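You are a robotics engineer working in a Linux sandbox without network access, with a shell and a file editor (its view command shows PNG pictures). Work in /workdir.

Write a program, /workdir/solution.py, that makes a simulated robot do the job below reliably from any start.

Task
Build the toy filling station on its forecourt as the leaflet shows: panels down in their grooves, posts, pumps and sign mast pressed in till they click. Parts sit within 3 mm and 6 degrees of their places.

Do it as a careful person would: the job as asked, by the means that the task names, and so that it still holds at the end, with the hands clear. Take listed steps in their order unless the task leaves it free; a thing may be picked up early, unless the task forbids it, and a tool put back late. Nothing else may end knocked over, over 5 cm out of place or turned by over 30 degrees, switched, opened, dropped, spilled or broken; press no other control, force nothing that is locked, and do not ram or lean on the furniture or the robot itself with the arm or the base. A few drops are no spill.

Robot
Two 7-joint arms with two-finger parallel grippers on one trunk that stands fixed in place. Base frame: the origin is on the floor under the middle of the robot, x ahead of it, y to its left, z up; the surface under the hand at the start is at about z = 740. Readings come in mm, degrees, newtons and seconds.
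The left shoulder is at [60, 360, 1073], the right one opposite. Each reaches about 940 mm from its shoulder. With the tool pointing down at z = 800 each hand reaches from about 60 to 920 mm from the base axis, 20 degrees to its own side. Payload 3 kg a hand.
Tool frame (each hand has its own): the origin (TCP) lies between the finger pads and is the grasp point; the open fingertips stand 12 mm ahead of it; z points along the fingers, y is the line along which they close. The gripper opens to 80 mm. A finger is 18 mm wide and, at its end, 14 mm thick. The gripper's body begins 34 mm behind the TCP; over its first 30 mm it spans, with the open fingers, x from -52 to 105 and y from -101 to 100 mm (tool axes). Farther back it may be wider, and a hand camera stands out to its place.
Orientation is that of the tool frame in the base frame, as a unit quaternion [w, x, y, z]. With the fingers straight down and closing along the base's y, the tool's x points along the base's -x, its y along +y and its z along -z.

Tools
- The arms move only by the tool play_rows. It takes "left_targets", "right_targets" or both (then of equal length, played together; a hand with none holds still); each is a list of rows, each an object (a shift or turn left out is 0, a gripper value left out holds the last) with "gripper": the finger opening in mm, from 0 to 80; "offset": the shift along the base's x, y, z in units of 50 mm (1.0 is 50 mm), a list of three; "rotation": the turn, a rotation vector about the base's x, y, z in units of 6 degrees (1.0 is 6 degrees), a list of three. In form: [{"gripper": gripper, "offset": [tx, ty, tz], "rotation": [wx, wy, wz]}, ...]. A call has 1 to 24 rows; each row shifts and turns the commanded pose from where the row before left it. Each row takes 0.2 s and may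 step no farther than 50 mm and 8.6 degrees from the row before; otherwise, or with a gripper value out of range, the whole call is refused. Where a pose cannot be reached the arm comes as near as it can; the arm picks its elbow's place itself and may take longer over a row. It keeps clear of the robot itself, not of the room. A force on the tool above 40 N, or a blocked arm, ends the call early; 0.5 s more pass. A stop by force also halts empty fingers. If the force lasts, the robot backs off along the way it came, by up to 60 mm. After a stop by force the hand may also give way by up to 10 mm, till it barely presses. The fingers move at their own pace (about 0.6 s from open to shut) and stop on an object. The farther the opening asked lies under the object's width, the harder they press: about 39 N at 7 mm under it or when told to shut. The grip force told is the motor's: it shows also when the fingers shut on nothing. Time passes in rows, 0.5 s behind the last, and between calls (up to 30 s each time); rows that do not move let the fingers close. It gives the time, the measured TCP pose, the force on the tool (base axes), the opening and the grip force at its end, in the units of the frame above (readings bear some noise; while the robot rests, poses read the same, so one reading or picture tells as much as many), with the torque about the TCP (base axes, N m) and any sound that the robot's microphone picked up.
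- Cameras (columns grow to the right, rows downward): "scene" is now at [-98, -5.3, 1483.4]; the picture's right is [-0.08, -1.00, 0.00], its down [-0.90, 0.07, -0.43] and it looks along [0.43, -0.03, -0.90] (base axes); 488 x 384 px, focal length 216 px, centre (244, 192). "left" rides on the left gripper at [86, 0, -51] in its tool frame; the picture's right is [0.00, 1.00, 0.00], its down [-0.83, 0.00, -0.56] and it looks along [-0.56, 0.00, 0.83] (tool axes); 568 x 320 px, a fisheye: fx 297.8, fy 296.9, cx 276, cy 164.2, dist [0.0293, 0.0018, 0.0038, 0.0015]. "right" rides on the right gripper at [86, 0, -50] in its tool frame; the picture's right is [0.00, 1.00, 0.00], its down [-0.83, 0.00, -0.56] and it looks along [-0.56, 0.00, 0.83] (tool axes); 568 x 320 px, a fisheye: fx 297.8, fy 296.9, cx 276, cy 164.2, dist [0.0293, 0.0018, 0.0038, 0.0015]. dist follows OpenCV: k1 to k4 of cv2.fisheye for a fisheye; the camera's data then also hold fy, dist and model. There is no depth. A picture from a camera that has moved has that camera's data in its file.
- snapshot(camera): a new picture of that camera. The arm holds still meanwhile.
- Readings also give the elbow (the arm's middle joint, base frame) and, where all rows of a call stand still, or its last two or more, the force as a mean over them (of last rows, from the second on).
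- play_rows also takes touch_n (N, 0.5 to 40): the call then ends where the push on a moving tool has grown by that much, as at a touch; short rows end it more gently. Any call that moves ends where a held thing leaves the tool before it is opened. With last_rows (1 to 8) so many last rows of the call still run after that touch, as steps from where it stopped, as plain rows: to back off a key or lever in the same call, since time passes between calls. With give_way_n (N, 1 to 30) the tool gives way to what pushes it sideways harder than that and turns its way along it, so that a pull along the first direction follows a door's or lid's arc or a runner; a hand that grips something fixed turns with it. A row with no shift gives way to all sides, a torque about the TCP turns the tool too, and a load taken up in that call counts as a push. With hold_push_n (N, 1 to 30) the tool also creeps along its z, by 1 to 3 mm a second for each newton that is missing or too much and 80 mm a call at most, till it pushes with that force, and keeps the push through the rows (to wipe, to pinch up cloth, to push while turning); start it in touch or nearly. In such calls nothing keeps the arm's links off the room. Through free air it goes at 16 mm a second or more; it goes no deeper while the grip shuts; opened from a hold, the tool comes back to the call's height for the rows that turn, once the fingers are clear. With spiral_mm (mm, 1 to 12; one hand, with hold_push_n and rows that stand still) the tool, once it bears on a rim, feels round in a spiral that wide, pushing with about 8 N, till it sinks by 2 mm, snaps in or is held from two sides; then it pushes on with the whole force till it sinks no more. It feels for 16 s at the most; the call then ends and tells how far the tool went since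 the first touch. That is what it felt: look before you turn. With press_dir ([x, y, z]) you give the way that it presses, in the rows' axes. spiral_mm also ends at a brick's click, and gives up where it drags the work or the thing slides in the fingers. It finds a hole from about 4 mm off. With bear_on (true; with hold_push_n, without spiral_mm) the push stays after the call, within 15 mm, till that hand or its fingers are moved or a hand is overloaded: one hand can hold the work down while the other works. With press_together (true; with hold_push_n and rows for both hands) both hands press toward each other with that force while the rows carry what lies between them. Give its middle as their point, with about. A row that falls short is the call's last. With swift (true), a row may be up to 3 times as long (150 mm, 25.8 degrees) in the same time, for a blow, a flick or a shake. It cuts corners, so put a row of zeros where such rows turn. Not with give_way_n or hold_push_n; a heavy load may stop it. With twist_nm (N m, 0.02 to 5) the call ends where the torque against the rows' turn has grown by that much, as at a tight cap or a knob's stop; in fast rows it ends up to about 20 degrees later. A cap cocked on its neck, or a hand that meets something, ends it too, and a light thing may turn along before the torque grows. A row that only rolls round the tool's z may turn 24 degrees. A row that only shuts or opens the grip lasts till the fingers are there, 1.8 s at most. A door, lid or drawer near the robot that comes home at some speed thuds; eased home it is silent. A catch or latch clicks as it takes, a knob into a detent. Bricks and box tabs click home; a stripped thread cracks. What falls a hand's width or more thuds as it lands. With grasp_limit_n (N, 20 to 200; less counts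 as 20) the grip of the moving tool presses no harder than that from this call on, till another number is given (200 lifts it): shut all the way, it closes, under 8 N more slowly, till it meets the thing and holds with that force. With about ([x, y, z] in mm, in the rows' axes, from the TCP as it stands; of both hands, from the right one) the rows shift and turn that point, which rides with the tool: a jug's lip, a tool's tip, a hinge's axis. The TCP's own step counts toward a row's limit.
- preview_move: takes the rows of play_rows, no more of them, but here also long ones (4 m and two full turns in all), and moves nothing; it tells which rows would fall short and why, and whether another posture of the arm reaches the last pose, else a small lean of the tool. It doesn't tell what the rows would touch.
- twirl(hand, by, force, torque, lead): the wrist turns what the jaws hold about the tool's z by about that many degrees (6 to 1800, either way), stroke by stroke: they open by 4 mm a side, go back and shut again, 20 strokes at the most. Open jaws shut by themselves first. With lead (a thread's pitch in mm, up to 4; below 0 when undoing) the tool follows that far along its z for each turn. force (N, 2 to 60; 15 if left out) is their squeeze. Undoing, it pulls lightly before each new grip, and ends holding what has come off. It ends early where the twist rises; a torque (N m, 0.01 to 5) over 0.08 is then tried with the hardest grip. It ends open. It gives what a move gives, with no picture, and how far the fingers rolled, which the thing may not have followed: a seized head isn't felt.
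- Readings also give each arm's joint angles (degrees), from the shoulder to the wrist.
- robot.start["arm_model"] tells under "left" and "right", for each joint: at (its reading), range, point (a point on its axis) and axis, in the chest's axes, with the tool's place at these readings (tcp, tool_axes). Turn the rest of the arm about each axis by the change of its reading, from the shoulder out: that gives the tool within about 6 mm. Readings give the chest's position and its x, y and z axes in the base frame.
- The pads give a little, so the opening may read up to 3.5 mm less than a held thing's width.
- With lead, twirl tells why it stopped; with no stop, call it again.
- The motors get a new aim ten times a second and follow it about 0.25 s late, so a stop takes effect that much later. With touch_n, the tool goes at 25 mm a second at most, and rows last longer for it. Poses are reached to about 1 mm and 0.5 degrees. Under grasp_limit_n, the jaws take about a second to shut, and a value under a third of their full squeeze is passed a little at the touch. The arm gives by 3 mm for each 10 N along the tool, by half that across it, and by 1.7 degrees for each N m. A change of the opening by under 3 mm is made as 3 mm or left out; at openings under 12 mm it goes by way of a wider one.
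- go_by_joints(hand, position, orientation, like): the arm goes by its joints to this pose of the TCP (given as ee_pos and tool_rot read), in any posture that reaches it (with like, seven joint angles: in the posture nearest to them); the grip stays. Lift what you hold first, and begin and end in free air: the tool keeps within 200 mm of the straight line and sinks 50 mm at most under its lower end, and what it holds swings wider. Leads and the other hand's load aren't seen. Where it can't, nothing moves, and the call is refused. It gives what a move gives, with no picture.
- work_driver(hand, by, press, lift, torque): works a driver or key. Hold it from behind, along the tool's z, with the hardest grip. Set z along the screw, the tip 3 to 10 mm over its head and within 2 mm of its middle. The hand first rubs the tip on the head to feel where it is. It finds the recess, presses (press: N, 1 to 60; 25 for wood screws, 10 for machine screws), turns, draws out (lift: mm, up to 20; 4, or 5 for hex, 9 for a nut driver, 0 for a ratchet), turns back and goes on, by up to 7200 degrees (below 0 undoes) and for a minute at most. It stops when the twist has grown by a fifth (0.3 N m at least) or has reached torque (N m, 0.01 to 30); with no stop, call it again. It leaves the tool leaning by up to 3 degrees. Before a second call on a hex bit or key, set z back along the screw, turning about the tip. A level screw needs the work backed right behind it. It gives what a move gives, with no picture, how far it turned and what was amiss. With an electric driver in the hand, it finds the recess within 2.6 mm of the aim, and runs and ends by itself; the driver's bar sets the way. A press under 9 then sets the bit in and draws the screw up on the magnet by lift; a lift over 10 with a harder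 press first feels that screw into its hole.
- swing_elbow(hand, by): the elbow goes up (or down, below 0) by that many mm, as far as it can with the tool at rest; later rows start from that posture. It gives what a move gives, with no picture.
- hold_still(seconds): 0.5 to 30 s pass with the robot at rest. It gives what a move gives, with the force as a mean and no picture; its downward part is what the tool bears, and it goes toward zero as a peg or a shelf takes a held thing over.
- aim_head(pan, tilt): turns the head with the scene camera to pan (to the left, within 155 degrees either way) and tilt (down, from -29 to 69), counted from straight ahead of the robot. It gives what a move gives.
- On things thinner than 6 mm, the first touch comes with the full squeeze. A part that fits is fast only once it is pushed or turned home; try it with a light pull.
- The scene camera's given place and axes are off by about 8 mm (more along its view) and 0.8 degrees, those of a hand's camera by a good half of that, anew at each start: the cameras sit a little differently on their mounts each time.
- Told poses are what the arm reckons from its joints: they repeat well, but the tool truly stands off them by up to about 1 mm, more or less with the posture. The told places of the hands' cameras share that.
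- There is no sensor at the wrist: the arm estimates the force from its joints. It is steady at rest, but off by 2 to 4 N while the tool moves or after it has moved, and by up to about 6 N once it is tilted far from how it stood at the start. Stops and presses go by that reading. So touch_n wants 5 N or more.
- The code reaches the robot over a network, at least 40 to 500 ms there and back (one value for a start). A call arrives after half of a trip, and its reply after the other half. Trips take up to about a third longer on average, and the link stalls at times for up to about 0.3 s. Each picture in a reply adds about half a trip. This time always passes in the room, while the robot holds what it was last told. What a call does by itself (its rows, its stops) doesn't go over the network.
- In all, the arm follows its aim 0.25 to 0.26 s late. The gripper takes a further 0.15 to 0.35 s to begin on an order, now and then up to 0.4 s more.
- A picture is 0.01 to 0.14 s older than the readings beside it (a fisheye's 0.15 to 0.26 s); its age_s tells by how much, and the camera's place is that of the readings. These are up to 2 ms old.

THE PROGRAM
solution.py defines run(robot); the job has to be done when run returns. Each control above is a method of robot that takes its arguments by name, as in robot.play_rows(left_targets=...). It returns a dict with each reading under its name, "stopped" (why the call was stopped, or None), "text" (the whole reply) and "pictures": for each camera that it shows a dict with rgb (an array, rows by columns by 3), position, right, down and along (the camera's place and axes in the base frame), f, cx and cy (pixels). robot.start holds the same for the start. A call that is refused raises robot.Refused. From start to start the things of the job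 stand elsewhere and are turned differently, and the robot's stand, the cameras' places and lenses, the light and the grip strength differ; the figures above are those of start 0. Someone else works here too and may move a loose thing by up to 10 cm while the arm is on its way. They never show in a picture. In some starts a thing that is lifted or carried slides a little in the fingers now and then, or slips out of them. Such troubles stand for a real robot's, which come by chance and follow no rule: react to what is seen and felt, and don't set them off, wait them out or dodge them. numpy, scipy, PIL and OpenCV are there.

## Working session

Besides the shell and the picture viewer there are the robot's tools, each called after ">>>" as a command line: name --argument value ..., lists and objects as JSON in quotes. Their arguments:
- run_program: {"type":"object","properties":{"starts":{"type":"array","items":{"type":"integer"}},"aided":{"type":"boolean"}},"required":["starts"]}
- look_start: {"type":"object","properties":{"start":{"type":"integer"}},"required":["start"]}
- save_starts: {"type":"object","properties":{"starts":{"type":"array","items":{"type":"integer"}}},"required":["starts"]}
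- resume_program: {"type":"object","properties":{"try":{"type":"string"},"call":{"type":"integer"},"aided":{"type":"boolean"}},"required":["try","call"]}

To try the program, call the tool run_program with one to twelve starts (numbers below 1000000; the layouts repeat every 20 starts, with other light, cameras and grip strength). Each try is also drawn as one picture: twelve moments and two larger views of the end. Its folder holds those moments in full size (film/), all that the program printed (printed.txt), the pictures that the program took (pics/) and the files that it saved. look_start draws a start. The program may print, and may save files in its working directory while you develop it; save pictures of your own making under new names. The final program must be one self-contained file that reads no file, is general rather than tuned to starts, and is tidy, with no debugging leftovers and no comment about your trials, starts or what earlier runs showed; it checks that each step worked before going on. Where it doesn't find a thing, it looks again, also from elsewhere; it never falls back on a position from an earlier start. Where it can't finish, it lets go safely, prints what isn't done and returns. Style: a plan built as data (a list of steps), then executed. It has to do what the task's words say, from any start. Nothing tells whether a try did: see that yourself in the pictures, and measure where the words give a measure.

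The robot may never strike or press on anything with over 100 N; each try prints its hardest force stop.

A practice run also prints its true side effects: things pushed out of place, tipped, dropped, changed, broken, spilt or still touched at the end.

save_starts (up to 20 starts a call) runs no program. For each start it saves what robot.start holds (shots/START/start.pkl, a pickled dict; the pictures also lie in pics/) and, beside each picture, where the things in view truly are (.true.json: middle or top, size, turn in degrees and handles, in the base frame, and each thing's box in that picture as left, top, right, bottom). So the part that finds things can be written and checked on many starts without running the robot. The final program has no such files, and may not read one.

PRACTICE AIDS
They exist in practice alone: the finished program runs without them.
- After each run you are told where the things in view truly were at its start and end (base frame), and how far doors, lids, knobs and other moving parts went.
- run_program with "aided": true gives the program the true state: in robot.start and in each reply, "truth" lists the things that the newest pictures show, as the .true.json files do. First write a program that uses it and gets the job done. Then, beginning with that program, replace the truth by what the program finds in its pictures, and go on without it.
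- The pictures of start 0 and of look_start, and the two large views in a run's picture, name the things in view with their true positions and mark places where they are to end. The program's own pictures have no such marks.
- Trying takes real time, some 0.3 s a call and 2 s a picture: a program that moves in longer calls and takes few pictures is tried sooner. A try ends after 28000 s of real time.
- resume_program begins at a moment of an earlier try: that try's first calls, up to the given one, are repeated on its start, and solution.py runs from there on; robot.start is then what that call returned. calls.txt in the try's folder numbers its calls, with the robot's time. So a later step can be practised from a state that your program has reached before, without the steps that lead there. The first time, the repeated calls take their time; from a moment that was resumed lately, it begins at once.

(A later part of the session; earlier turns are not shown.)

View /tmp/m.png

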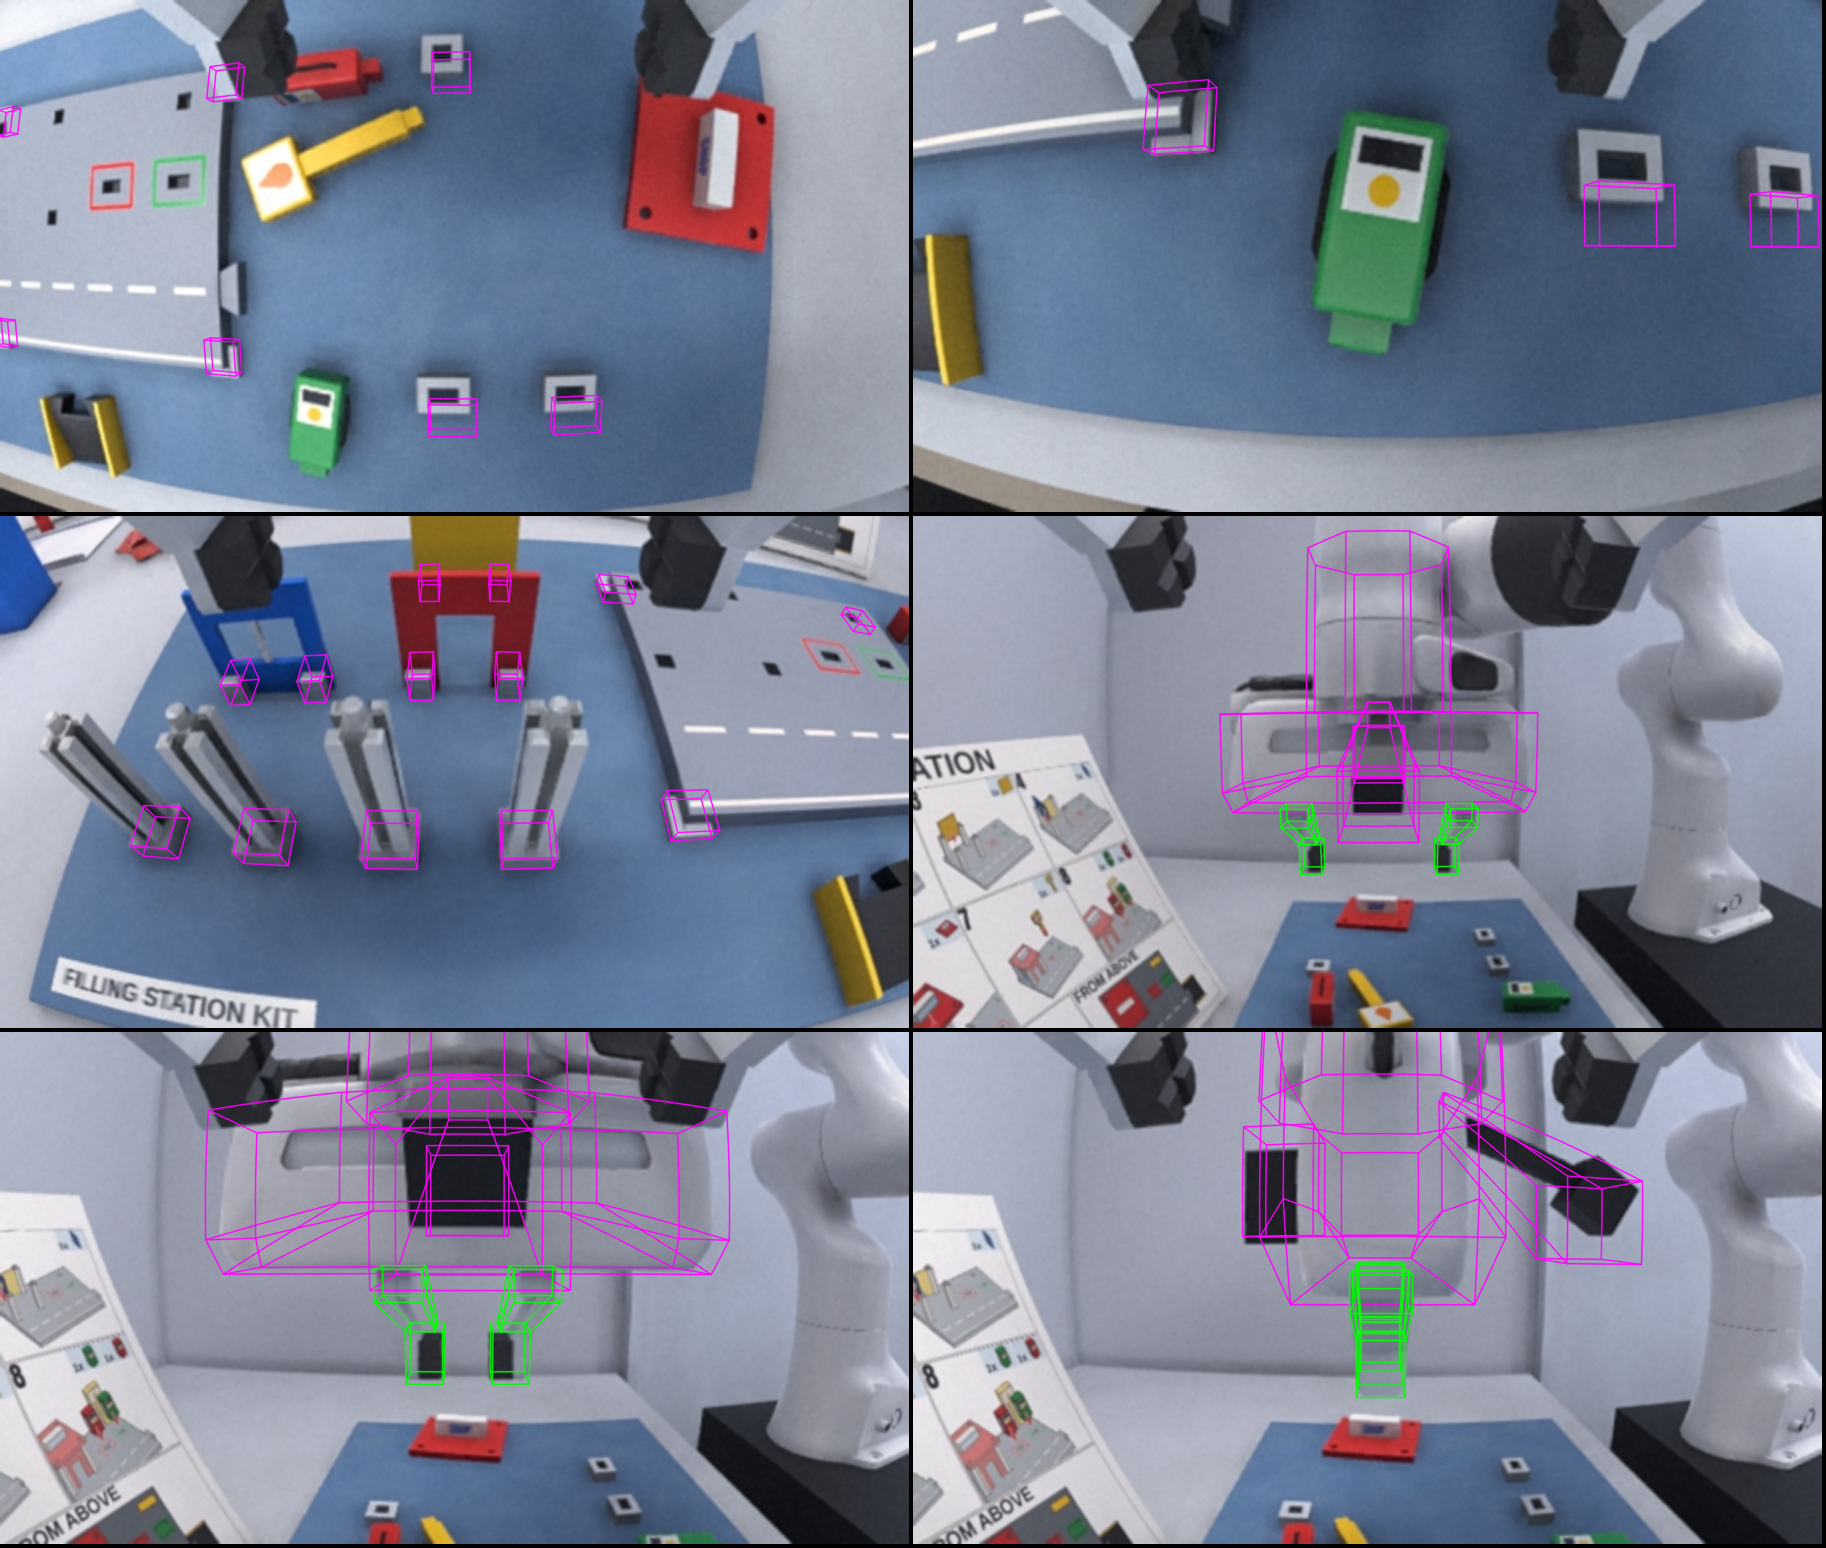

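```bash
cd /workdir; ls; ls src dev runs; cat src/a_geom.py src/b_shapes.py
```

```text
dev
lay.py
pics
runs
shots
solution.py
src
start0
dev:
base0.py
cam0.py
lib.py
mont.py

runs:
002_start1
003_start0
004_start0
005_start0
006_start0
007_start0
008_start0

src:
a_geom.py
b_shapes.py
c_fit.py
"""Builds the toy filling station as its leaflet shows.

The parts are found by fitting their shapes to the hand cameras' pictures. Grips and
hand-overs are chosen with a model of the arms and hands, and every step is checked.
Lengths are in mm, angles in degrees; a pose is a 4 x 4 matrix.
"""
import itertools

import cv2
import numpy as np
from scipy.spatial import ConvexHull
from scipy.spatial.transform import Rotation

inv = np.linalg.inv
norm = np.linalg.norm


# ---------------------------------------------------------------- poses

def pose(place=(0, 0, 0), axes=np.eye(3)):
    T = np.eye(4)
    T[:3, :3], T[:3, 3] = axes, place
    return T


def shift(x=0.0, y=0.0, z=0.0):
    return pose((x, y, z))


def twist(v):
    return pose(v[:3], Rotation.from_rotvec(np.radians(v[3:])).as_matrix())


def turn(axis, angle):
    return twist(np.eye(6)[3 + "xyz".index(axis)] * angle)


def rotvec(axes):
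    return np.degrees(Rotation.from_matrix(axes[:3, :3]).as_rotvec())


def apply(T, points):
    return np.asarray(points, float) @ T[:3, :3].T + T[:3, 3]


def unit(v):
    return v / (norm(v, axis=-1, keepdims=True) + 1e-12)


def apart(A, B):
    """Distance and angle between two poses."""
    return norm(A[:3, 3] - B[:3, 3]), norm(rotvec(A @ inv(B)))


def between(A, B, share):
    axes = Rotation.from_rotvec(np.radians(rotvec(B @ inv(A))) * share).as_matrix()
    return pose(A[:3, 3] + share * (B[:3, 3] - A[:3, 3]), axes @ A[:3, :3])


def heading(T):
    return np.degrees(np.arctan2(T[1, 0], T[0, 0]))


DOWN = turn("y", 180)


# ---------------------------------------------------------------- shapes of the kit

def box(x, y, z):
    """Corners of a box; a single number stands for a span about zero."""
    spans = [(-s / 2, s / 2) if np.isscalar(s) else s for s in (x, y, z)]
    return np.array(list(itertools.product(*spans)), float)


def prism(outline, low, high):
    return np.array([(x, y, z) for x, y in outline for z in (low, high)], float)


def rectangle(x, y, width, depth):
    return [(x + i * width / 2, y + j * depth / 2) for i, j in ((-1, -1), (1, -1), (1, 1), (-1, 1))]


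def circle(x, y, radius, sides=12):
    return [(x + radius * np.cos(a), y + radius * np.sin(a))
            for a in (np.arange(sides) + 0.5) * 2 * np.pi / sides]


def planes_of(corners):
    return np.unique(np.round(ConvexHull(corners).equations, 5) + 0.0, axis=0)


class Shape:
    """A rigid thing: convex pieces that take up room, and edges that show in a picture."""

    def __init__(self, spacing=2.0):
        self.spacing = spacing
        self.pieces, self.planes, self.colours, self.lines = [], [], [], []

    def solid(self, corners, colour=None, rounded=0.0):
        """Adds a convex piece; without a colour its edges are not looked for."""
        planes = planes_of(corners)
        self.pieces.append(corners)
        self.planes.append(planes)
        self.colours.append(colour)
        on = np.abs(corners @ planes[:, :3].T + planes[:, 3]) < 0.01
        for i, j in itertools.combinations(range(len(planes) if colour else 0), 2):
            ends = corners[on[:, i] & on[:, j]]
            if len(ends) == 2:
                self.lines.append((*ends, planes[i, :3], planes[j, :3], rounded, colour))
        return self

    def mark(self, outline, face, colour):
        """Adds a flat outline, given anticlockwise in the xy plane of the pose face."""
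        points = apply(face, [(x, y, 0) for x, y in outline])
        for a, b in zip(points, np.roll(points, -1, axis=0)):
            self.lines.append((a, b, face[:3, 2], np.cross(unit(b - a), face[:3, 2]), -1.0, colour))
        return self

    def finish(self):
        rows = []
        for index, (a, b, first, second, rounded, colour) in enumerate(self.lines):
            length = norm(b - a)
            margin = min(1.0 + max(rounded, 0), length / 2)
            for s in np.linspace(margin, length - margin, max(1, round((length - margin) / self.spacing))):
                rows.append((a + unit(b - a) * s, unit(b - a), first, second, rounded, colour, index))
        if rows:
            point, _, first, second, rounded, _, _ = columns = [np.array(c) for c in zip(*rows)]
            aside = 0.2 * (first - second) + 0.05 * (first + second) * -1
            joint = (rounded >= 0) & ((self.distance(point + aside) < 0)
                                      | (self.distance(point - 0.1 * (first + second) - aside) < 0))
            (self.point, self.tangent, self.first, self.second,
             self.rounded, self.colour, self.line) = [c[~joint] for c in columns]
        self.corners = np.vstack(self.pieces)
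        self.middle = (self.corners.min(0) + self.corners.max(0)) / 2
        self.radius = norm(self.corners - self.middle, axis=1).max()
        return self

    def distance(self, points):
        """A lower bound of each point's distance to the shape; negative inside."""
        return np.min([(points @ p[:, :3].T + p[:, 3]).max(1) for p in self.planes], axis=0)

    def hides(self, points, eye):
        """Tells which points have the shape between them and the eye."""
        hidden = np.zeros(len(points), bool)
        for p in self.planes:
            start, end = points @ p[:, :3].T + p[:, 3], p[:, :3] @ eye + p[:, 3]
            cross = start / np.where(np.abs(start - end) < 1e-9, 1e-9, start - end)
            enter = np.where(start > 0, np.where(end > 0, 2.0, cross), 0.0).max(1)
            leave = np.where((start <= 0) & (end > 0), cross, 1.0).min(1)
            hidden |= enter < leave
        return hidden


# The forecourt's frame lies in the middle of its top: x to the ramp's end, y from the road
# to the back. A part's frame lies where it meets what it stands on, with the same axes.
SLAB, BOARD = 14.0, 8.0
POST_HEIGHT, PEG = 69.0, 9.7
POST_HOLES = [(-102, 76), (-30, 76), (-102, 4), (-30, 4)]
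MAST_HOLE, RED_HOLE, GREEN_HOLE = (86, 72), (30, 22), (86, 22)
TAB_Y = -41.9
POST_HOLDERS = [(-185 - 55 * i, -95) for i in range(4)]
PANEL_HOLDERS = [(-210, 80), (-310, -5), (-210, -5)]
FRONT, BACK = turn("x", 90), turn("z", 180) @ turn("x", 90)


def forecourt_shape():
    shape = Shape(3.0).solid(box(229.8, 179.9, (-SLAB, 0)), "grey")
    shape.solid(prism([(114.9, TAB_Y - 9.6), (126.3, TAB_Y - 15.4), (126.3, TAB_Y + 15.4),
                       (114.9, TAB_Y + 9.6)], -SLAB, 0), "grey")
    shape.lines = [line for line in shape.lines if line[0][2] == line[1][2] == 0]
    for x, y in POST_HOLES + [MAST_HOLE]:
        shape.mark(rectangle(x, y, 10.55, 10.55), pose(), "dark")
    for x, y in (RED_HOLE, GREEN_HOLE):
        shape.mark(rectangle(x, y, 16.6, 8.6), pose(), "dark")
    for i in range(6):
        shape.mark(rectangle(-93.6 + 37.64 * i, -43.65, 23.1, 3.9), shift(z=0.4), "light")
    return shape.finish()


def holders_shape():
    """The sockets, clips and corner brackets on the kit's board."""
    shape = Shape()
    for x, y in POST_HOLDERS:
        shape.solid(box(21, 21, (-SLAB, -3)) + (x, y, 0))
    for (x, y), side in itertools.product(PANEL_HOLDERS, (-22, 22)):
        shape.solid(box(12, 19, (-SLAB, 2)) + (x + side, y, 0))
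    for x, y, width, depth in ((250, 80, 21, 21), (250, -115, 27, 19), (320, -115, 27, 19)):
        shape.solid(box(width, depth, (-SLAB, -3)) + (x, y, 0))
    for x, y in rectangle(0, 0, 219, 169):
        shape.solid(box(21, 21, (-SLAB, -6)) + (x, y, 0))
    return shape.finish()


def post_shape():
    shape = Shape().solid(box(10, 10, (-PEG, 0))).solid(box(8, 8, (0, POST_HEIGHT)))
    for x, y in rectangle(0, 0, 10.45, 10.45):
        shape.solid(box(5.6, 5.6, (0, POST_HEIGHT)) + (x, y, 0), "grey")
    return shape.solid(prism(circle(0, 0, 3.2, 8), POST_HEIGHT, 77)).finish()


def panel_shape(colour):
    return Shape().solid(box(62.8, 4, (0, 68.8)), colour).finish()


def roof_shape():
    shape = Shape(3.0).solid(box(92, 92, (0, 8)), "red").solid(box(53.8, 15.9, (8, 28)), "grey", 1.0)
    for x, y in rectangle(0, 0, 72, 72):
        shape.mark(circle(x, y, 3.7), shift(z=8), "dark")
    return shape.finish()


def mast_shape():
    shape = Shape().solid(box(10, 10, (-PEG, 0)), "yellow").solid(box(13.5, 13.5, (0, 61.8)), "yellow")
    shape.solid(box(39.8, 14.2, (61.8, 95.7)), "yellow", 2.5)
    for side in (FRONT, BACK):
        shape.mark(rectangle(0, 78.8, 34.25, 28.25), side @ shift(z=7.35), "pale")
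    return shape.finish()


def pump_shape(colour):
    shape = Shape().solid(box(15.85, 7.95, (-PEG, 0)), colour).solid(box(27.85, 19.7, (0, 53.65)), colour, 2.4)
    for side in (FRONT, BACK):
        shape.mark(rectangle(0, 37.85, 20.15, 22.15), side @ shift(z=10.25), "pale")
    return shape.finish()


def ramp_shape():
    shape = Shape()
    for side in (-1, 1):
        shape.solid(box((0.3, 55.1), (28.05, 31.8), (0, 20)) * (1, side, 1), "yellow")
        shape.solid(prism([(0.1, 11.25), (12.1, 16.8), (12.1, 28.05), (0.1, 28.05)], 0, SLAB) * (1, side, 1),
                    "black")
    slope = [(x, y, z) for x, z in ((12.1, 0), (49, 0), (12.1, SLAB)) for y in (-28.05, 28.05)]
    return shape.solid(np.array(slope, float), "black").finish()


def fingers_shape(gap):
    shape = Shape()
    for side in (-1, 1):
        for corners in (box(18, (0, 15), (-10, 12)),
                        np.vstack([box(18, (3, 15), (-11, -10)), box(21, (8, 27), (-35, -22))])):
            shape.solid((corners + (0, gap / 2, 0)) * (1, side, 1))
    return shape.finish()


def hand_shape():
    """The hand with its camera and wrist, in the tool's frame."""
    shape = Shape()
    shape.solid(np.vstack([box(38, 196, (-35, -34)), box(48, 206, (-100, -48)), box(62, 90, (-100, -60))]))
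    shape.solid(box((-52, -25), 38, (-90, -48)))
    shape.solid(np.vstack([box((72, 106), 38, (-72, -38)), box((25, 26), 14, (-106, -90))]))
    shape.solid(prism(circle(0, 0, 50, 8), -210, -100))
    return shape.finish()
```

```bash
cd /workdir; cat src/c_fit.py; cat dev/lib.py; cat dev/base0.py
```

```text
# ---------------------------------------------------------------- fitting shapes to pictures

def tone(rgb, colour):
    """How well pixels show a colour, from 0 to 1."""
    r, g, b = np.moveaxis(rgb, -1, 0)
    top = np.maximum(np.maximum(r, g), b) + 12.0
    if colour == "red":
        value = (r - np.maximum(g, b) - 0.6 * np.maximum(g - b, 0)) / top / 0.36
    elif colour == "green":
        value = (g - np.maximum(r, b)) / top / 0.22
    elif colour == "yellow":
        value = np.minimum(g - b, r - b) / top / 0.3
    elif colour == "blue":
        value = ((b - r) / top - 0.5) / 0.2
    else:
        value = 1.4 - (top - 12.0 - np.minimum(np.minimum(r, g), b)) / top / 0.3
    return np.clip(value, 0.0, 1.0)


class View:
    """One picture with its camera. mount is the camera's true pose in its told one."""

    def __init__(self, picture, mount=np.eye(4), camera="scene"):
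        self.rgb = cv2.GaussianBlur(picture["rgb"].astype(np.float32), (0, 0), 0.6)
        u, _, v = np.linalg.svd(np.column_stack([picture[k] for k in ("right", "down", "along")]))
        self.told = pose(picture["position"], u @ v)
        self.pose = self.told @ mount
        self.camera = camera
        self.focal = np.array([picture["f"], picture.get("fy", picture["f"])])
        self.centre = np.array([picture["cx"], picture["cy"]]) - 0.5
        self.bend = picture.get("dist")
        self.screens = []

    def project(self, points):
        local = (points - self.pose[:3, 3]) @ self.pose[:3, :3]
        if self.bend is None:
            return local[..., :2] / np.maximum(local[..., 2:], 1.0) * self.focal + self.centre
        off = norm(local[..., :2], axis=-1) + 1e-9
        angle = np.arctan2(off, local[..., 2])
        bent = angle * np.polyval([*self.bend[::-1], 1.0], angle ** 2)
        return local[..., :2] * (bent / off)[..., None] * self.focal + self.centre

    def inside(self, pixels, border=3):
        limit = np.array(self.rgb.shape[1::-1]) - 1 - border
        return np.all((pixels > border) & (pixels < limit), axis=-1)

    def sample(self, pixels):
        pixels = pixels.astype(np.float32)
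        return cv2.remap(self.rgb, pixels[..., 0], pixels[..., 1], cv2.INTER_CUBIC,
                         borderMode=cv2.BORDER_REPLICATE)

    def open_to(self, points, bodies=()):
        """Tells which points lie in the picture with nothing known before them."""
        seen = self.inside(self.project(points))
        for body in itertools.chain(self.screens, bodies):
            back = inv(body.pose)
            if seen.any():
                seen[seen] = ~body.shape.hides(apply(back, points[seen]), apply(back, self.pose[:3, 3]))
        return seen


class Body:
    """A shape at a pose."""

    def __init__(self, shape, at):
        self.shape, self.pose = shape, at

    @property
    def middle(self):
        return apply(self.pose, self.shape.middle)


def visible_edges(view, body, bodies):
    """Points on the body's edges that the view shows, in the body's frame."""
    s = body.shape
    sight = unit(apply(inv(body.pose), view.pose[:3, 3]) - s.point)
    one, two = (s.first * sight).sum(1), (s.second * sight).sum(1)
    flat = s.rounded < 0
    outline = ~flat & ((one > 0) != (two > 0))
    crease = (s.rounded == 0) & (one > 0.15) & (two > 0.15)
    outward = unit(np.cross(s.tangent, sight))
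    side = np.where(flat[:, None], s.second, s.first + s.second)
    outward *= np.sign((outward * side).sum(1))[:, None]
    point = s.point + np.maximum(s.rounded, 0)[:, None] * (outward - s.first - s.second)
    end_on = np.abs((s.tangent * sight).sum(1)) > 0.93
    index = np.flatnonzero((outline | crease | (flat & (one > 0.25))) & ~end_on)
    probe = point + np.where(flat[:, None], 0.3 * s.first + 0.7 * s.second, 0.6 * outward + 0.3 * sight)
    probe += np.maximum(s.rounded, 0)[:, None] * outward * 0.5
    index = index[view.open_to(apply(body.pose, probe[index]), bodies)]
    return dict(point=point[index], tangent=s.tangent[index], outward=outward[index], line=s.line[index],
                colour=np.where(crease[index], "crease", s.colour[index]))


def find_edges(view, body, bodies, reach):
    """Looks for each visible edge point within reach pixels, across the edge."""
    edges = visible_edges(view, body, bodies)
    if not len(edges["point"]):
        return None
    pixel = view.project(apply(body.pose, edges["point"]))
    along = view.project(apply(body.pose, edges["point"] + 0.5 * edges["tangent"])) - pixel
    span = 2 * body.shape.spacing * norm(along, axis=1)
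    along = unit(along)
    across = along[:, ::-1] * (1, -1)
    beyond = view.project(apply(body.pose, edges["point"] + 0.5 * edges["outward"])) - pixel
    across *= np.sign((across * beyond).sum(1))[:, None]
    steps = np.arange(-reach - 2.5, reach + 2.6, 0.5)
    track = pixel[:, None] + steps[:, None] * across[:, None]
    profile = sum(view.sample(track + k * along[:, None]) for k in (-1, 0, 1)) / 3
    inner, outer = profile[:, :-8], profile[:, 8:]
    change = profile[:, 5:-3] - profile[:, 3:-5]
    steps = steps[4:-4]
    strength = norm(change, axis=2)
    gate = np.ones_like(strength)
    for colour in set(edges["colour"]):
        rows = edges["colour"] == colour
        contrast = (outer[rows] - inner[rows]).sum(2) / ((outer[rows] + inner[rows]).sum(2) + 40)
        if colour in ("dark", "black"):
            gate[rows] = np.clip(contrast * 6, 0, 1) * (change[rows].sum(2) > 0)
        elif colour == "light":
            gate[rows] = np.clip(-contrast * 12, 0, 1) * (change[rows].sum(2) < 0)
        elif colour not in ("crease", "grey"):
            gate[rows] = np.clip(1.5 * (tone(inner[rows], colour) - tone(outer[rows], colour)), 0, 1)
    middle = strength[:, 1:-1]
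    peak = (middle >= strength[:, :-2]) & (middle > strength[:, 2:]) & (gate[:, 1:-1] > 0.2)
    score = peak * np.sqrt(middle) * gate[:, 1:-1] * np.exp(-(steps[1:-1] / reach) ** 2)
    rows, best = np.arange(len(score)), score.argmax(1) + 1
    before, top, after = (strength[rows, best + k] for k in (-1, 0, 1))
    offset = steps[best] + 0.25 * (before - after) / np.minimum(before - 2 * top + after, -1e-6)
    found = (score.max(1) > 0) & (top > 7)
    offset = np.where(found, offset, 0.0)
    share = 1 / np.bincount(edges["line"])[edges["line"]] + span / 30
    quality = found * np.clip(top / 25, 0, 1) * np.where(edges["colour"] == "crease", 0.5, 1.0)
    edges.update(pixel=pixel + offset[:, None] * across, across=across, offset=offset, found=found,
                 weight=quality * np.minimum(share, 1.0))
    return edges


class Freedom:
    """Lets bodies or views move together in a fit, by about sigma along and about a frame's axes.

    Without a frame each one moves in its own. shift is how far the fit has moved them.
    """

    def __init__(self, things, sigma, frame=None):
        self.things, self.sigma, self.shift = things, np.array(sigma, float), np.zeros(6)
        self.frames = [np.eye(4) if frame is None else inv(t.pose) @ frame for t in things]

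    def move(self, step):
        self.shift += step
        for thing, frame in zip(self.things, self.frames):
            thing.pose = thing.pose @ frame @ twist(step) @ inv(frame)

    def effect(self, thing, points, slope):
        frame = thing.pose @ self.frames[self.things.index(thing)]
        arm, push = apply(inv(frame), points), slope @ frame[:3, :3]
        return np.hstack([push, np.radians(np.cross(arm, push))])


def fit(views, bodies, freedoms, reaches=(6, 3, 2), others=()):
    """Moves what is free until the bodies' edges lie on those in the pictures.

    Gives for each body the share of its visible edges that then agree, and their number.
    """
    everything = [*bodies, *others]
    prior = np.concatenate([np.maximum(f.sigma, 1e-4) for f in freedoms]) ** -2.0
    for reach in reaches:
        matches = [(v, b, find_edges(v, b, everything, reach)) for v in views for b in bodies]
        matches = [m for m in matches if m[2]]
        for scale in np.array([0.8, 0.5, 0.3, 0.25]) * reach:
            moved = np.concatenate([f.shift for f in freedoms])
            matrix, vector = np.diag(prior), -prior * moved
            for view, body, e in matches:
                points = apply(body.pose, e["point"])
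                pixel = view.project(points)
                e["miss"] = ((e["pixel"] - pixel) * e["across"]).sum(1)
                slope = np.stack([((view.project(points + 0.1 * d) - pixel) * e["across"]).sum(1) / 0.1
                                  for d in np.eye(3)], axis=1)
                J = np.zeros((len(points), len(prior)))
                for i, f in enumerate(freedoms):
                    if body in f.things:
                        J[:, 6 * i:6 * i + 6] += f.effect(body, points, slope)
                    if view in f.things:
                        J[:, 6 * i:6 * i + 6] -= f.effect(view, points, slope)
                weight = e["weight"] / (1 + (e["miss"] / scale) ** 2) ** 2 / (0.15 * reach) ** 2
                matrix += J.T @ (J * weight[:, None])
                vector += J.T @ (e["miss"] * weight)
            for f, step in zip(freedoms, np.linalg.solve(matrix, vector).reshape(-1, 6)):
                f.move(step)
    result = []
    for body in bodies:
        agree = [(e["found"] & (np.abs(e["miss"]) < 1.0))[e["colour"] != "crease"]
                 for _, b, e in matches if b is body]
        agree = np.concatenate(agree) if agree else np.zeros(0)
        result.append((agree.mean() if len(agree) else 0.0, len(agree)))
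    return result


import glob,pickle,os
for _f in sorted(glob.glob('/workdir/src/*.py')): exec(compile(open(_f).read(),_f,'exec'))
def load(run):
    L=pickle.load(open(glob.glob(f'/workdir/runs/{run:03d}_*/log.pkl')[0],'rb'))
    return [(t,c,o['pictures'][c],o) for t,c,o,*_ in L]
def save(n,im): cv2.imwrite(n,np.clip(im,0,255).astype(np.uint8)[...,::-1])
def overlay(view,bodies,others=(),sc=3,crop=True,reach=2,size=None,pad=12):
    im=cv2.resize(view.rgb,None,fx=sc,fy=sc,interpolation=cv2.INTER_CUBIC).clip(0,255).astype(np.uint8)
    allp=[]
    for b in bodies:
        e=find_edges(view,b,[*bodies,*others],reach)
        if not e: continue
        p=view.project(apply(b.pose,e['point'])); allp.append(p)
        for q,f,o in zip(p,e['found'],e['offset']):
            col=(255,0,255) if f and abs(o)<1 else (0,255,255)
            cv2.circle(im,tuple(np.round(((q+.5)*sc-.5)*16).astype(int)),16,col,-1,cv2.LINE_AA,4)
    if crop and allp:
        p=np.vstack(allp); a=np.maximum(p.min(0)-pad,0)*sc; b=(p.max(0)+pad)*sc
        im=im[int(a[1]):int(b[1]),int(a[0]):int(b[0])]
    return np.ascontiguousarray(im[::-1,::-1])
def tile(ims,cols,name='/tmp/m.png'):
    rows=[ims[i:i+cols] for i in range(0,len(ims),cols)]
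    W=max(sum(i.shape[1]+4 for i in r) for r in rows); H=sum(max(i.shape[0] for i in r)+4 for r in rows)
    M=np.zeros((H,W,3),np.uint8); y=0
    for r in rows:
        x=0
        for i in r: M[y:y+i.shape[0],x:x+i.shape[1]]=i; x+=i.shape[1]+4
        y+=max(i.shape[0] for i in r)+4
    save(name,M); print(M.shape)
def p6(T): return np.round(np.r_[T[:3,3],rotvec(T)],2)
def line_report(views,body,others=(),reach=2):
    acc={}
    for v in views:
        e=find_edges(v,body,[body,*others],reach)
        if not e: continue
        P=apply(body.pose,e['point']); pix=v.project(P)
        sl=np.stack([((v.project(apply(body.pose,e['point']+0.1*d))-pix)*e['across']).sum(1)/.1 for d in np.eye(3)],1)
        for l,f,o,s,c in zip(e['line'],e['found'],e['offset'],sl,e['colour']):
            if f: acc.setdefault(l,[]).append((o,*s,c!='crease'))
    return {l:np.array(a) for l,a in acc.items()}
np.set_printoptions(suppress=True,linewidth=160)
NOM=pose((86,0,-50.5),np.array([[0,-.828,-.5607],[1,0,0],[0,-.5607,.828]]))
def mkview(p,mount=np.eye(4),gap=80):
    v=View(p,mount); v.screens=[Body(fingers_shape(gap),v.told@inv(NOM))]; return v
M0={'right':twist(np.array([-1.59,-1.11,-1.53,0.71,0.62,0.06])),'left':twist(np.array([-1.13,-1.96,6.18,-0.07,-0.11,0.15]))}
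def report(views,body,others=(),reach=2):
    rep=line_report(views,body,others,reach); seen=set(body.shape.line)
    for l in sorted(rep):
        a=rep[l]; ln=body.shape.lines[l]
        if len(a)<4: continue
        if ln[4]<0:
            A=np.c_[a[:,1:4]@ln[2],a[:,1:4]@ln[3]]
        else: A=np.c_[a[:,1:4]@ln[2],a[:,1:4]@ln[3]]
        x=np.linalg.solve(A.T@A+0.03*len(a)*np.eye(2),A.T@a[:,0])
        print(' ',ln[5][:4],np.round((ln[0]+ln[1])/2,1),np.round(ln[2],1),'%.2f'%x[0],np.round(ln[3],1),'%.2f'%x[1],'px %.2f sd %.2f n %d'%(a[:,0].mean(),(a[:,0]-A@x).std(),len(a)))
def dimfit(build,par,groups,oth=(),iters=5,sig=1.5):
    """groups: list of (body, views)"""
    names=list(par); x=np.array([par[n] for n in names],float); x0=x.copy()
    for it in range(iters):
        reach=4 if it<2 else 2
        rows=[];res=[];wts=[]
        for gi,(b,vs,arg) in enumerate(groups):
            b.shape=build(arg,**dict(zip(names,x)))
            fit(vs,[b],[Freedom([b],[2,2,2,2,2,2])],(reach,),oth)
            pert=[Body(build(arg,**dict(zip(names,x+0.002*d))),b.pose) for d in np.eye(len(x))]
            for v in vs:
                e=find_edges(v,b,[b,*oth],reach)
                if not e: continue
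                P=apply(b.pose,e['point']); pix=v.project(P); J=np.zeros((len(P),len(x)+6*len(groups)))
                for k,pb in enumerate(pert):
                    q=visible_edges(v,pb,[pb,*oth])['point']
                    dd=norm(q[None]-e['point'][:,None],axis=2); q=q[dd.argmin(1)]
                    J[:,k]=np.where(dd.min(1)<0.01,((v.project(apply(b.pose,q))-pix)*e['across']).sum(1)/0.002,0)
                sl=np.stack([((v.project(P+0.1*d)-pix)*e['across']).sum(1)/.1 for d in np.eye(3)],1)
                J[:,len(x)+6*gi:len(x)+6*gi+6]=Freedom([b],[1]*6).effect(b,P,sl)
                rows.append(J);res.append(e['offset']);wts.append(e['weight']/(1+(e['offset']/(reach*.5))**2)/.3**2)
        J=np.vstack(rows);r=np.concatenate(res);w=np.concatenate(wts)
        H=J.T@(J*w[:,None])+np.eye(J.shape[1])/sig**2; g=J.T@(r*w); g[:len(x)]-=(x-x0)/sig**2
        d=np.linalg.solve(H,g); x+=d[:len(x)]
    print({n:(round(float(a),2),round(float(s),2)) for n,a,s in zip(names,x,np.sqrt(np.diag(inv(H))))},'rms',np.sqrt((w*r*r).sum()/w.sum()).round(2),[np.round(b.middle,2) for b,_,_ in groups],[np.round(b.pose[:3,3],2) for b,_,_ in groups])
def lying(c,yaw,zc,side=False):  # yaw: direction of part's top
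    return shift(*c)@turn('z',yaw-90)@turn('x',-90)@(turn('z',90) if side else np.eye(4))@shift(z=-zc)
def wire(view,body,im,sc,col=(255,0,255)):
    for c,pl in zip(body.shape.pieces,body.shape.planes):
        on=np.abs(c@pl[:,:3].T+pl[:,3])<0.01
        for i,j in itertools.combinations(range(len(pl)),2):
            e=c[on[:,i]&on[:,j]]
            if len(e)==2:
                p=view.project(apply(body.pose,np.linspace(e[0],e[1],8)))
                if np.abs(p).max()<3000: cv2.polylines(im,[np.round(((p+.5)*sc-.5)*16).astype(np.int32)],False,col,1,cv2.LINE_AA,4)
def big(view,sc): return cv2.resize(view.rgb,None,fx=sc,fy=sc,interpolation=cv2.INTER_CUBIC).clip(0,255).astype(np.uint8)
import numpy as np, cv2, json, pickle
from scipy.spatial.transform import Rotation as Rot
def q2R(q): return Rot.from_quat([q[1],q[2],q[3],q[0]]).as_matrix()
def R2q(R):
    x,y,z,w=Rot.from_matrix(R).as_quat(); return [float(w),float(x),float(y),float(z)]
def Rx(a): return Rot.from_euler('x',a,degrees=True).as_matrix()
def Ry(a): return Rot.from_euler('y',a,degrees=True).as_matrix()
def Rz(a): return Rot.from_euler('z',a,degrees=True).as_matrix()
DOWN=np.diag([-1.,1,-1])
class R:
    def __init__(s,robot):
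        s.r=robot; s.last=robot.start; s.n=0; s.log=[]
    def pose(s,h): return np.array(s.last[h+'_ee_pos'],float),q2R(s.last[h+'_tool_rot'])
    def rows(s,h,p,Rm,step=45,ang=8,grip=None,n=None):
        p0,R0=s.pose(h)
        d=np.array(p,float)-p0; w=Rot.from_matrix(Rm@R0.T).as_rotvec(degrees=True)
        n=n or max(1,int(np.ceil(max(np.linalg.norm(d)/step,np.linalg.norm(w)/ang))))
        row={'offset':(d/n/50).tolist(),'rotation':(w/n/6).tolist()}
        if grip is not None: row['gripper']=grip
        return [dict(row) for _ in range(n)]
    def play(s,h,rows,**k):
        for i in range(0,len(rows),24):
            s.last=s.r.play_rows(**{h+'_targets':rows[i:i+24]},**k)
            if s.last['stopped']: print('STOP',s.last['stopped']); break
        return s.last
    def move(s,h,p,Rm=None,step=45,ang=8,grip=None,**k):
        if Rm is None: Rm=s.pose(h)[1]
        o=s.play(h,s.rows(h,p,Rm,step,ang,grip),**k)
        p1,R1=s.pose(h)
        print('move',h,np.round(p,1),'err',np.round(p1-p,1),round(np.degrees(Rot.from_matrix(Rm@R1.T).magnitude()),2),'F',o[h+'_ft_force'],'t',o['t'],list(o.get('pictures',{})))
        return o
    def snap(s,c,tag=''):
        o=s.r.snapshot(camera=c)
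        s.log.append((tag,c,o))
        return o
    def save(s):
        pickle.dump(s.log,open('log.pkl','wb'))
    def camto(s,h,target,dist,Rm):
        along=Rm@np.array([-0.56,0,0.83]); along/=np.linalg.norm(along)
        cam=np.array(target)-dist*along
        return cam-Rm@np.array([86,0,-50.5])
    def show(s,h,tag):
        o=s.last
        extra=[l[:90] for l in o['text'].split('\n') if not l.startswith(('left_','right_','t:','chest','head','left joints','right joints'))]
        w=Rot.from_matrix(q2R(o[h+'_tool_rot'])@DOWN.T).as_rotvec(degrees=True)
        print(tag,o['t'],o[h+'_ee_pos'],np.round(w,1),'F',o[h+'_ft_force'],'M',o[h+'_wrist_torque'],'gap',o[h+'_finger_gap'],o[h+'_grip_force'],extra)
    def step(s,h,d,n=1,z=0,quiet=False,**k):
        s.last=s.r.play_rows(**{h+'_targets':[{'offset':[x/50/n for x in d]}]*n+[{}]*z},**k)
        if not quiet: s.show(h,f'step{np.round(d,1)} {k or ""}')
    def truth(s,h,name):
        o=s.snap(h,name); print([(t['centre'],t['yaw'],t['tilt'],t['foot_top_z']) for t in o['truth'] if name in t['name']])
```

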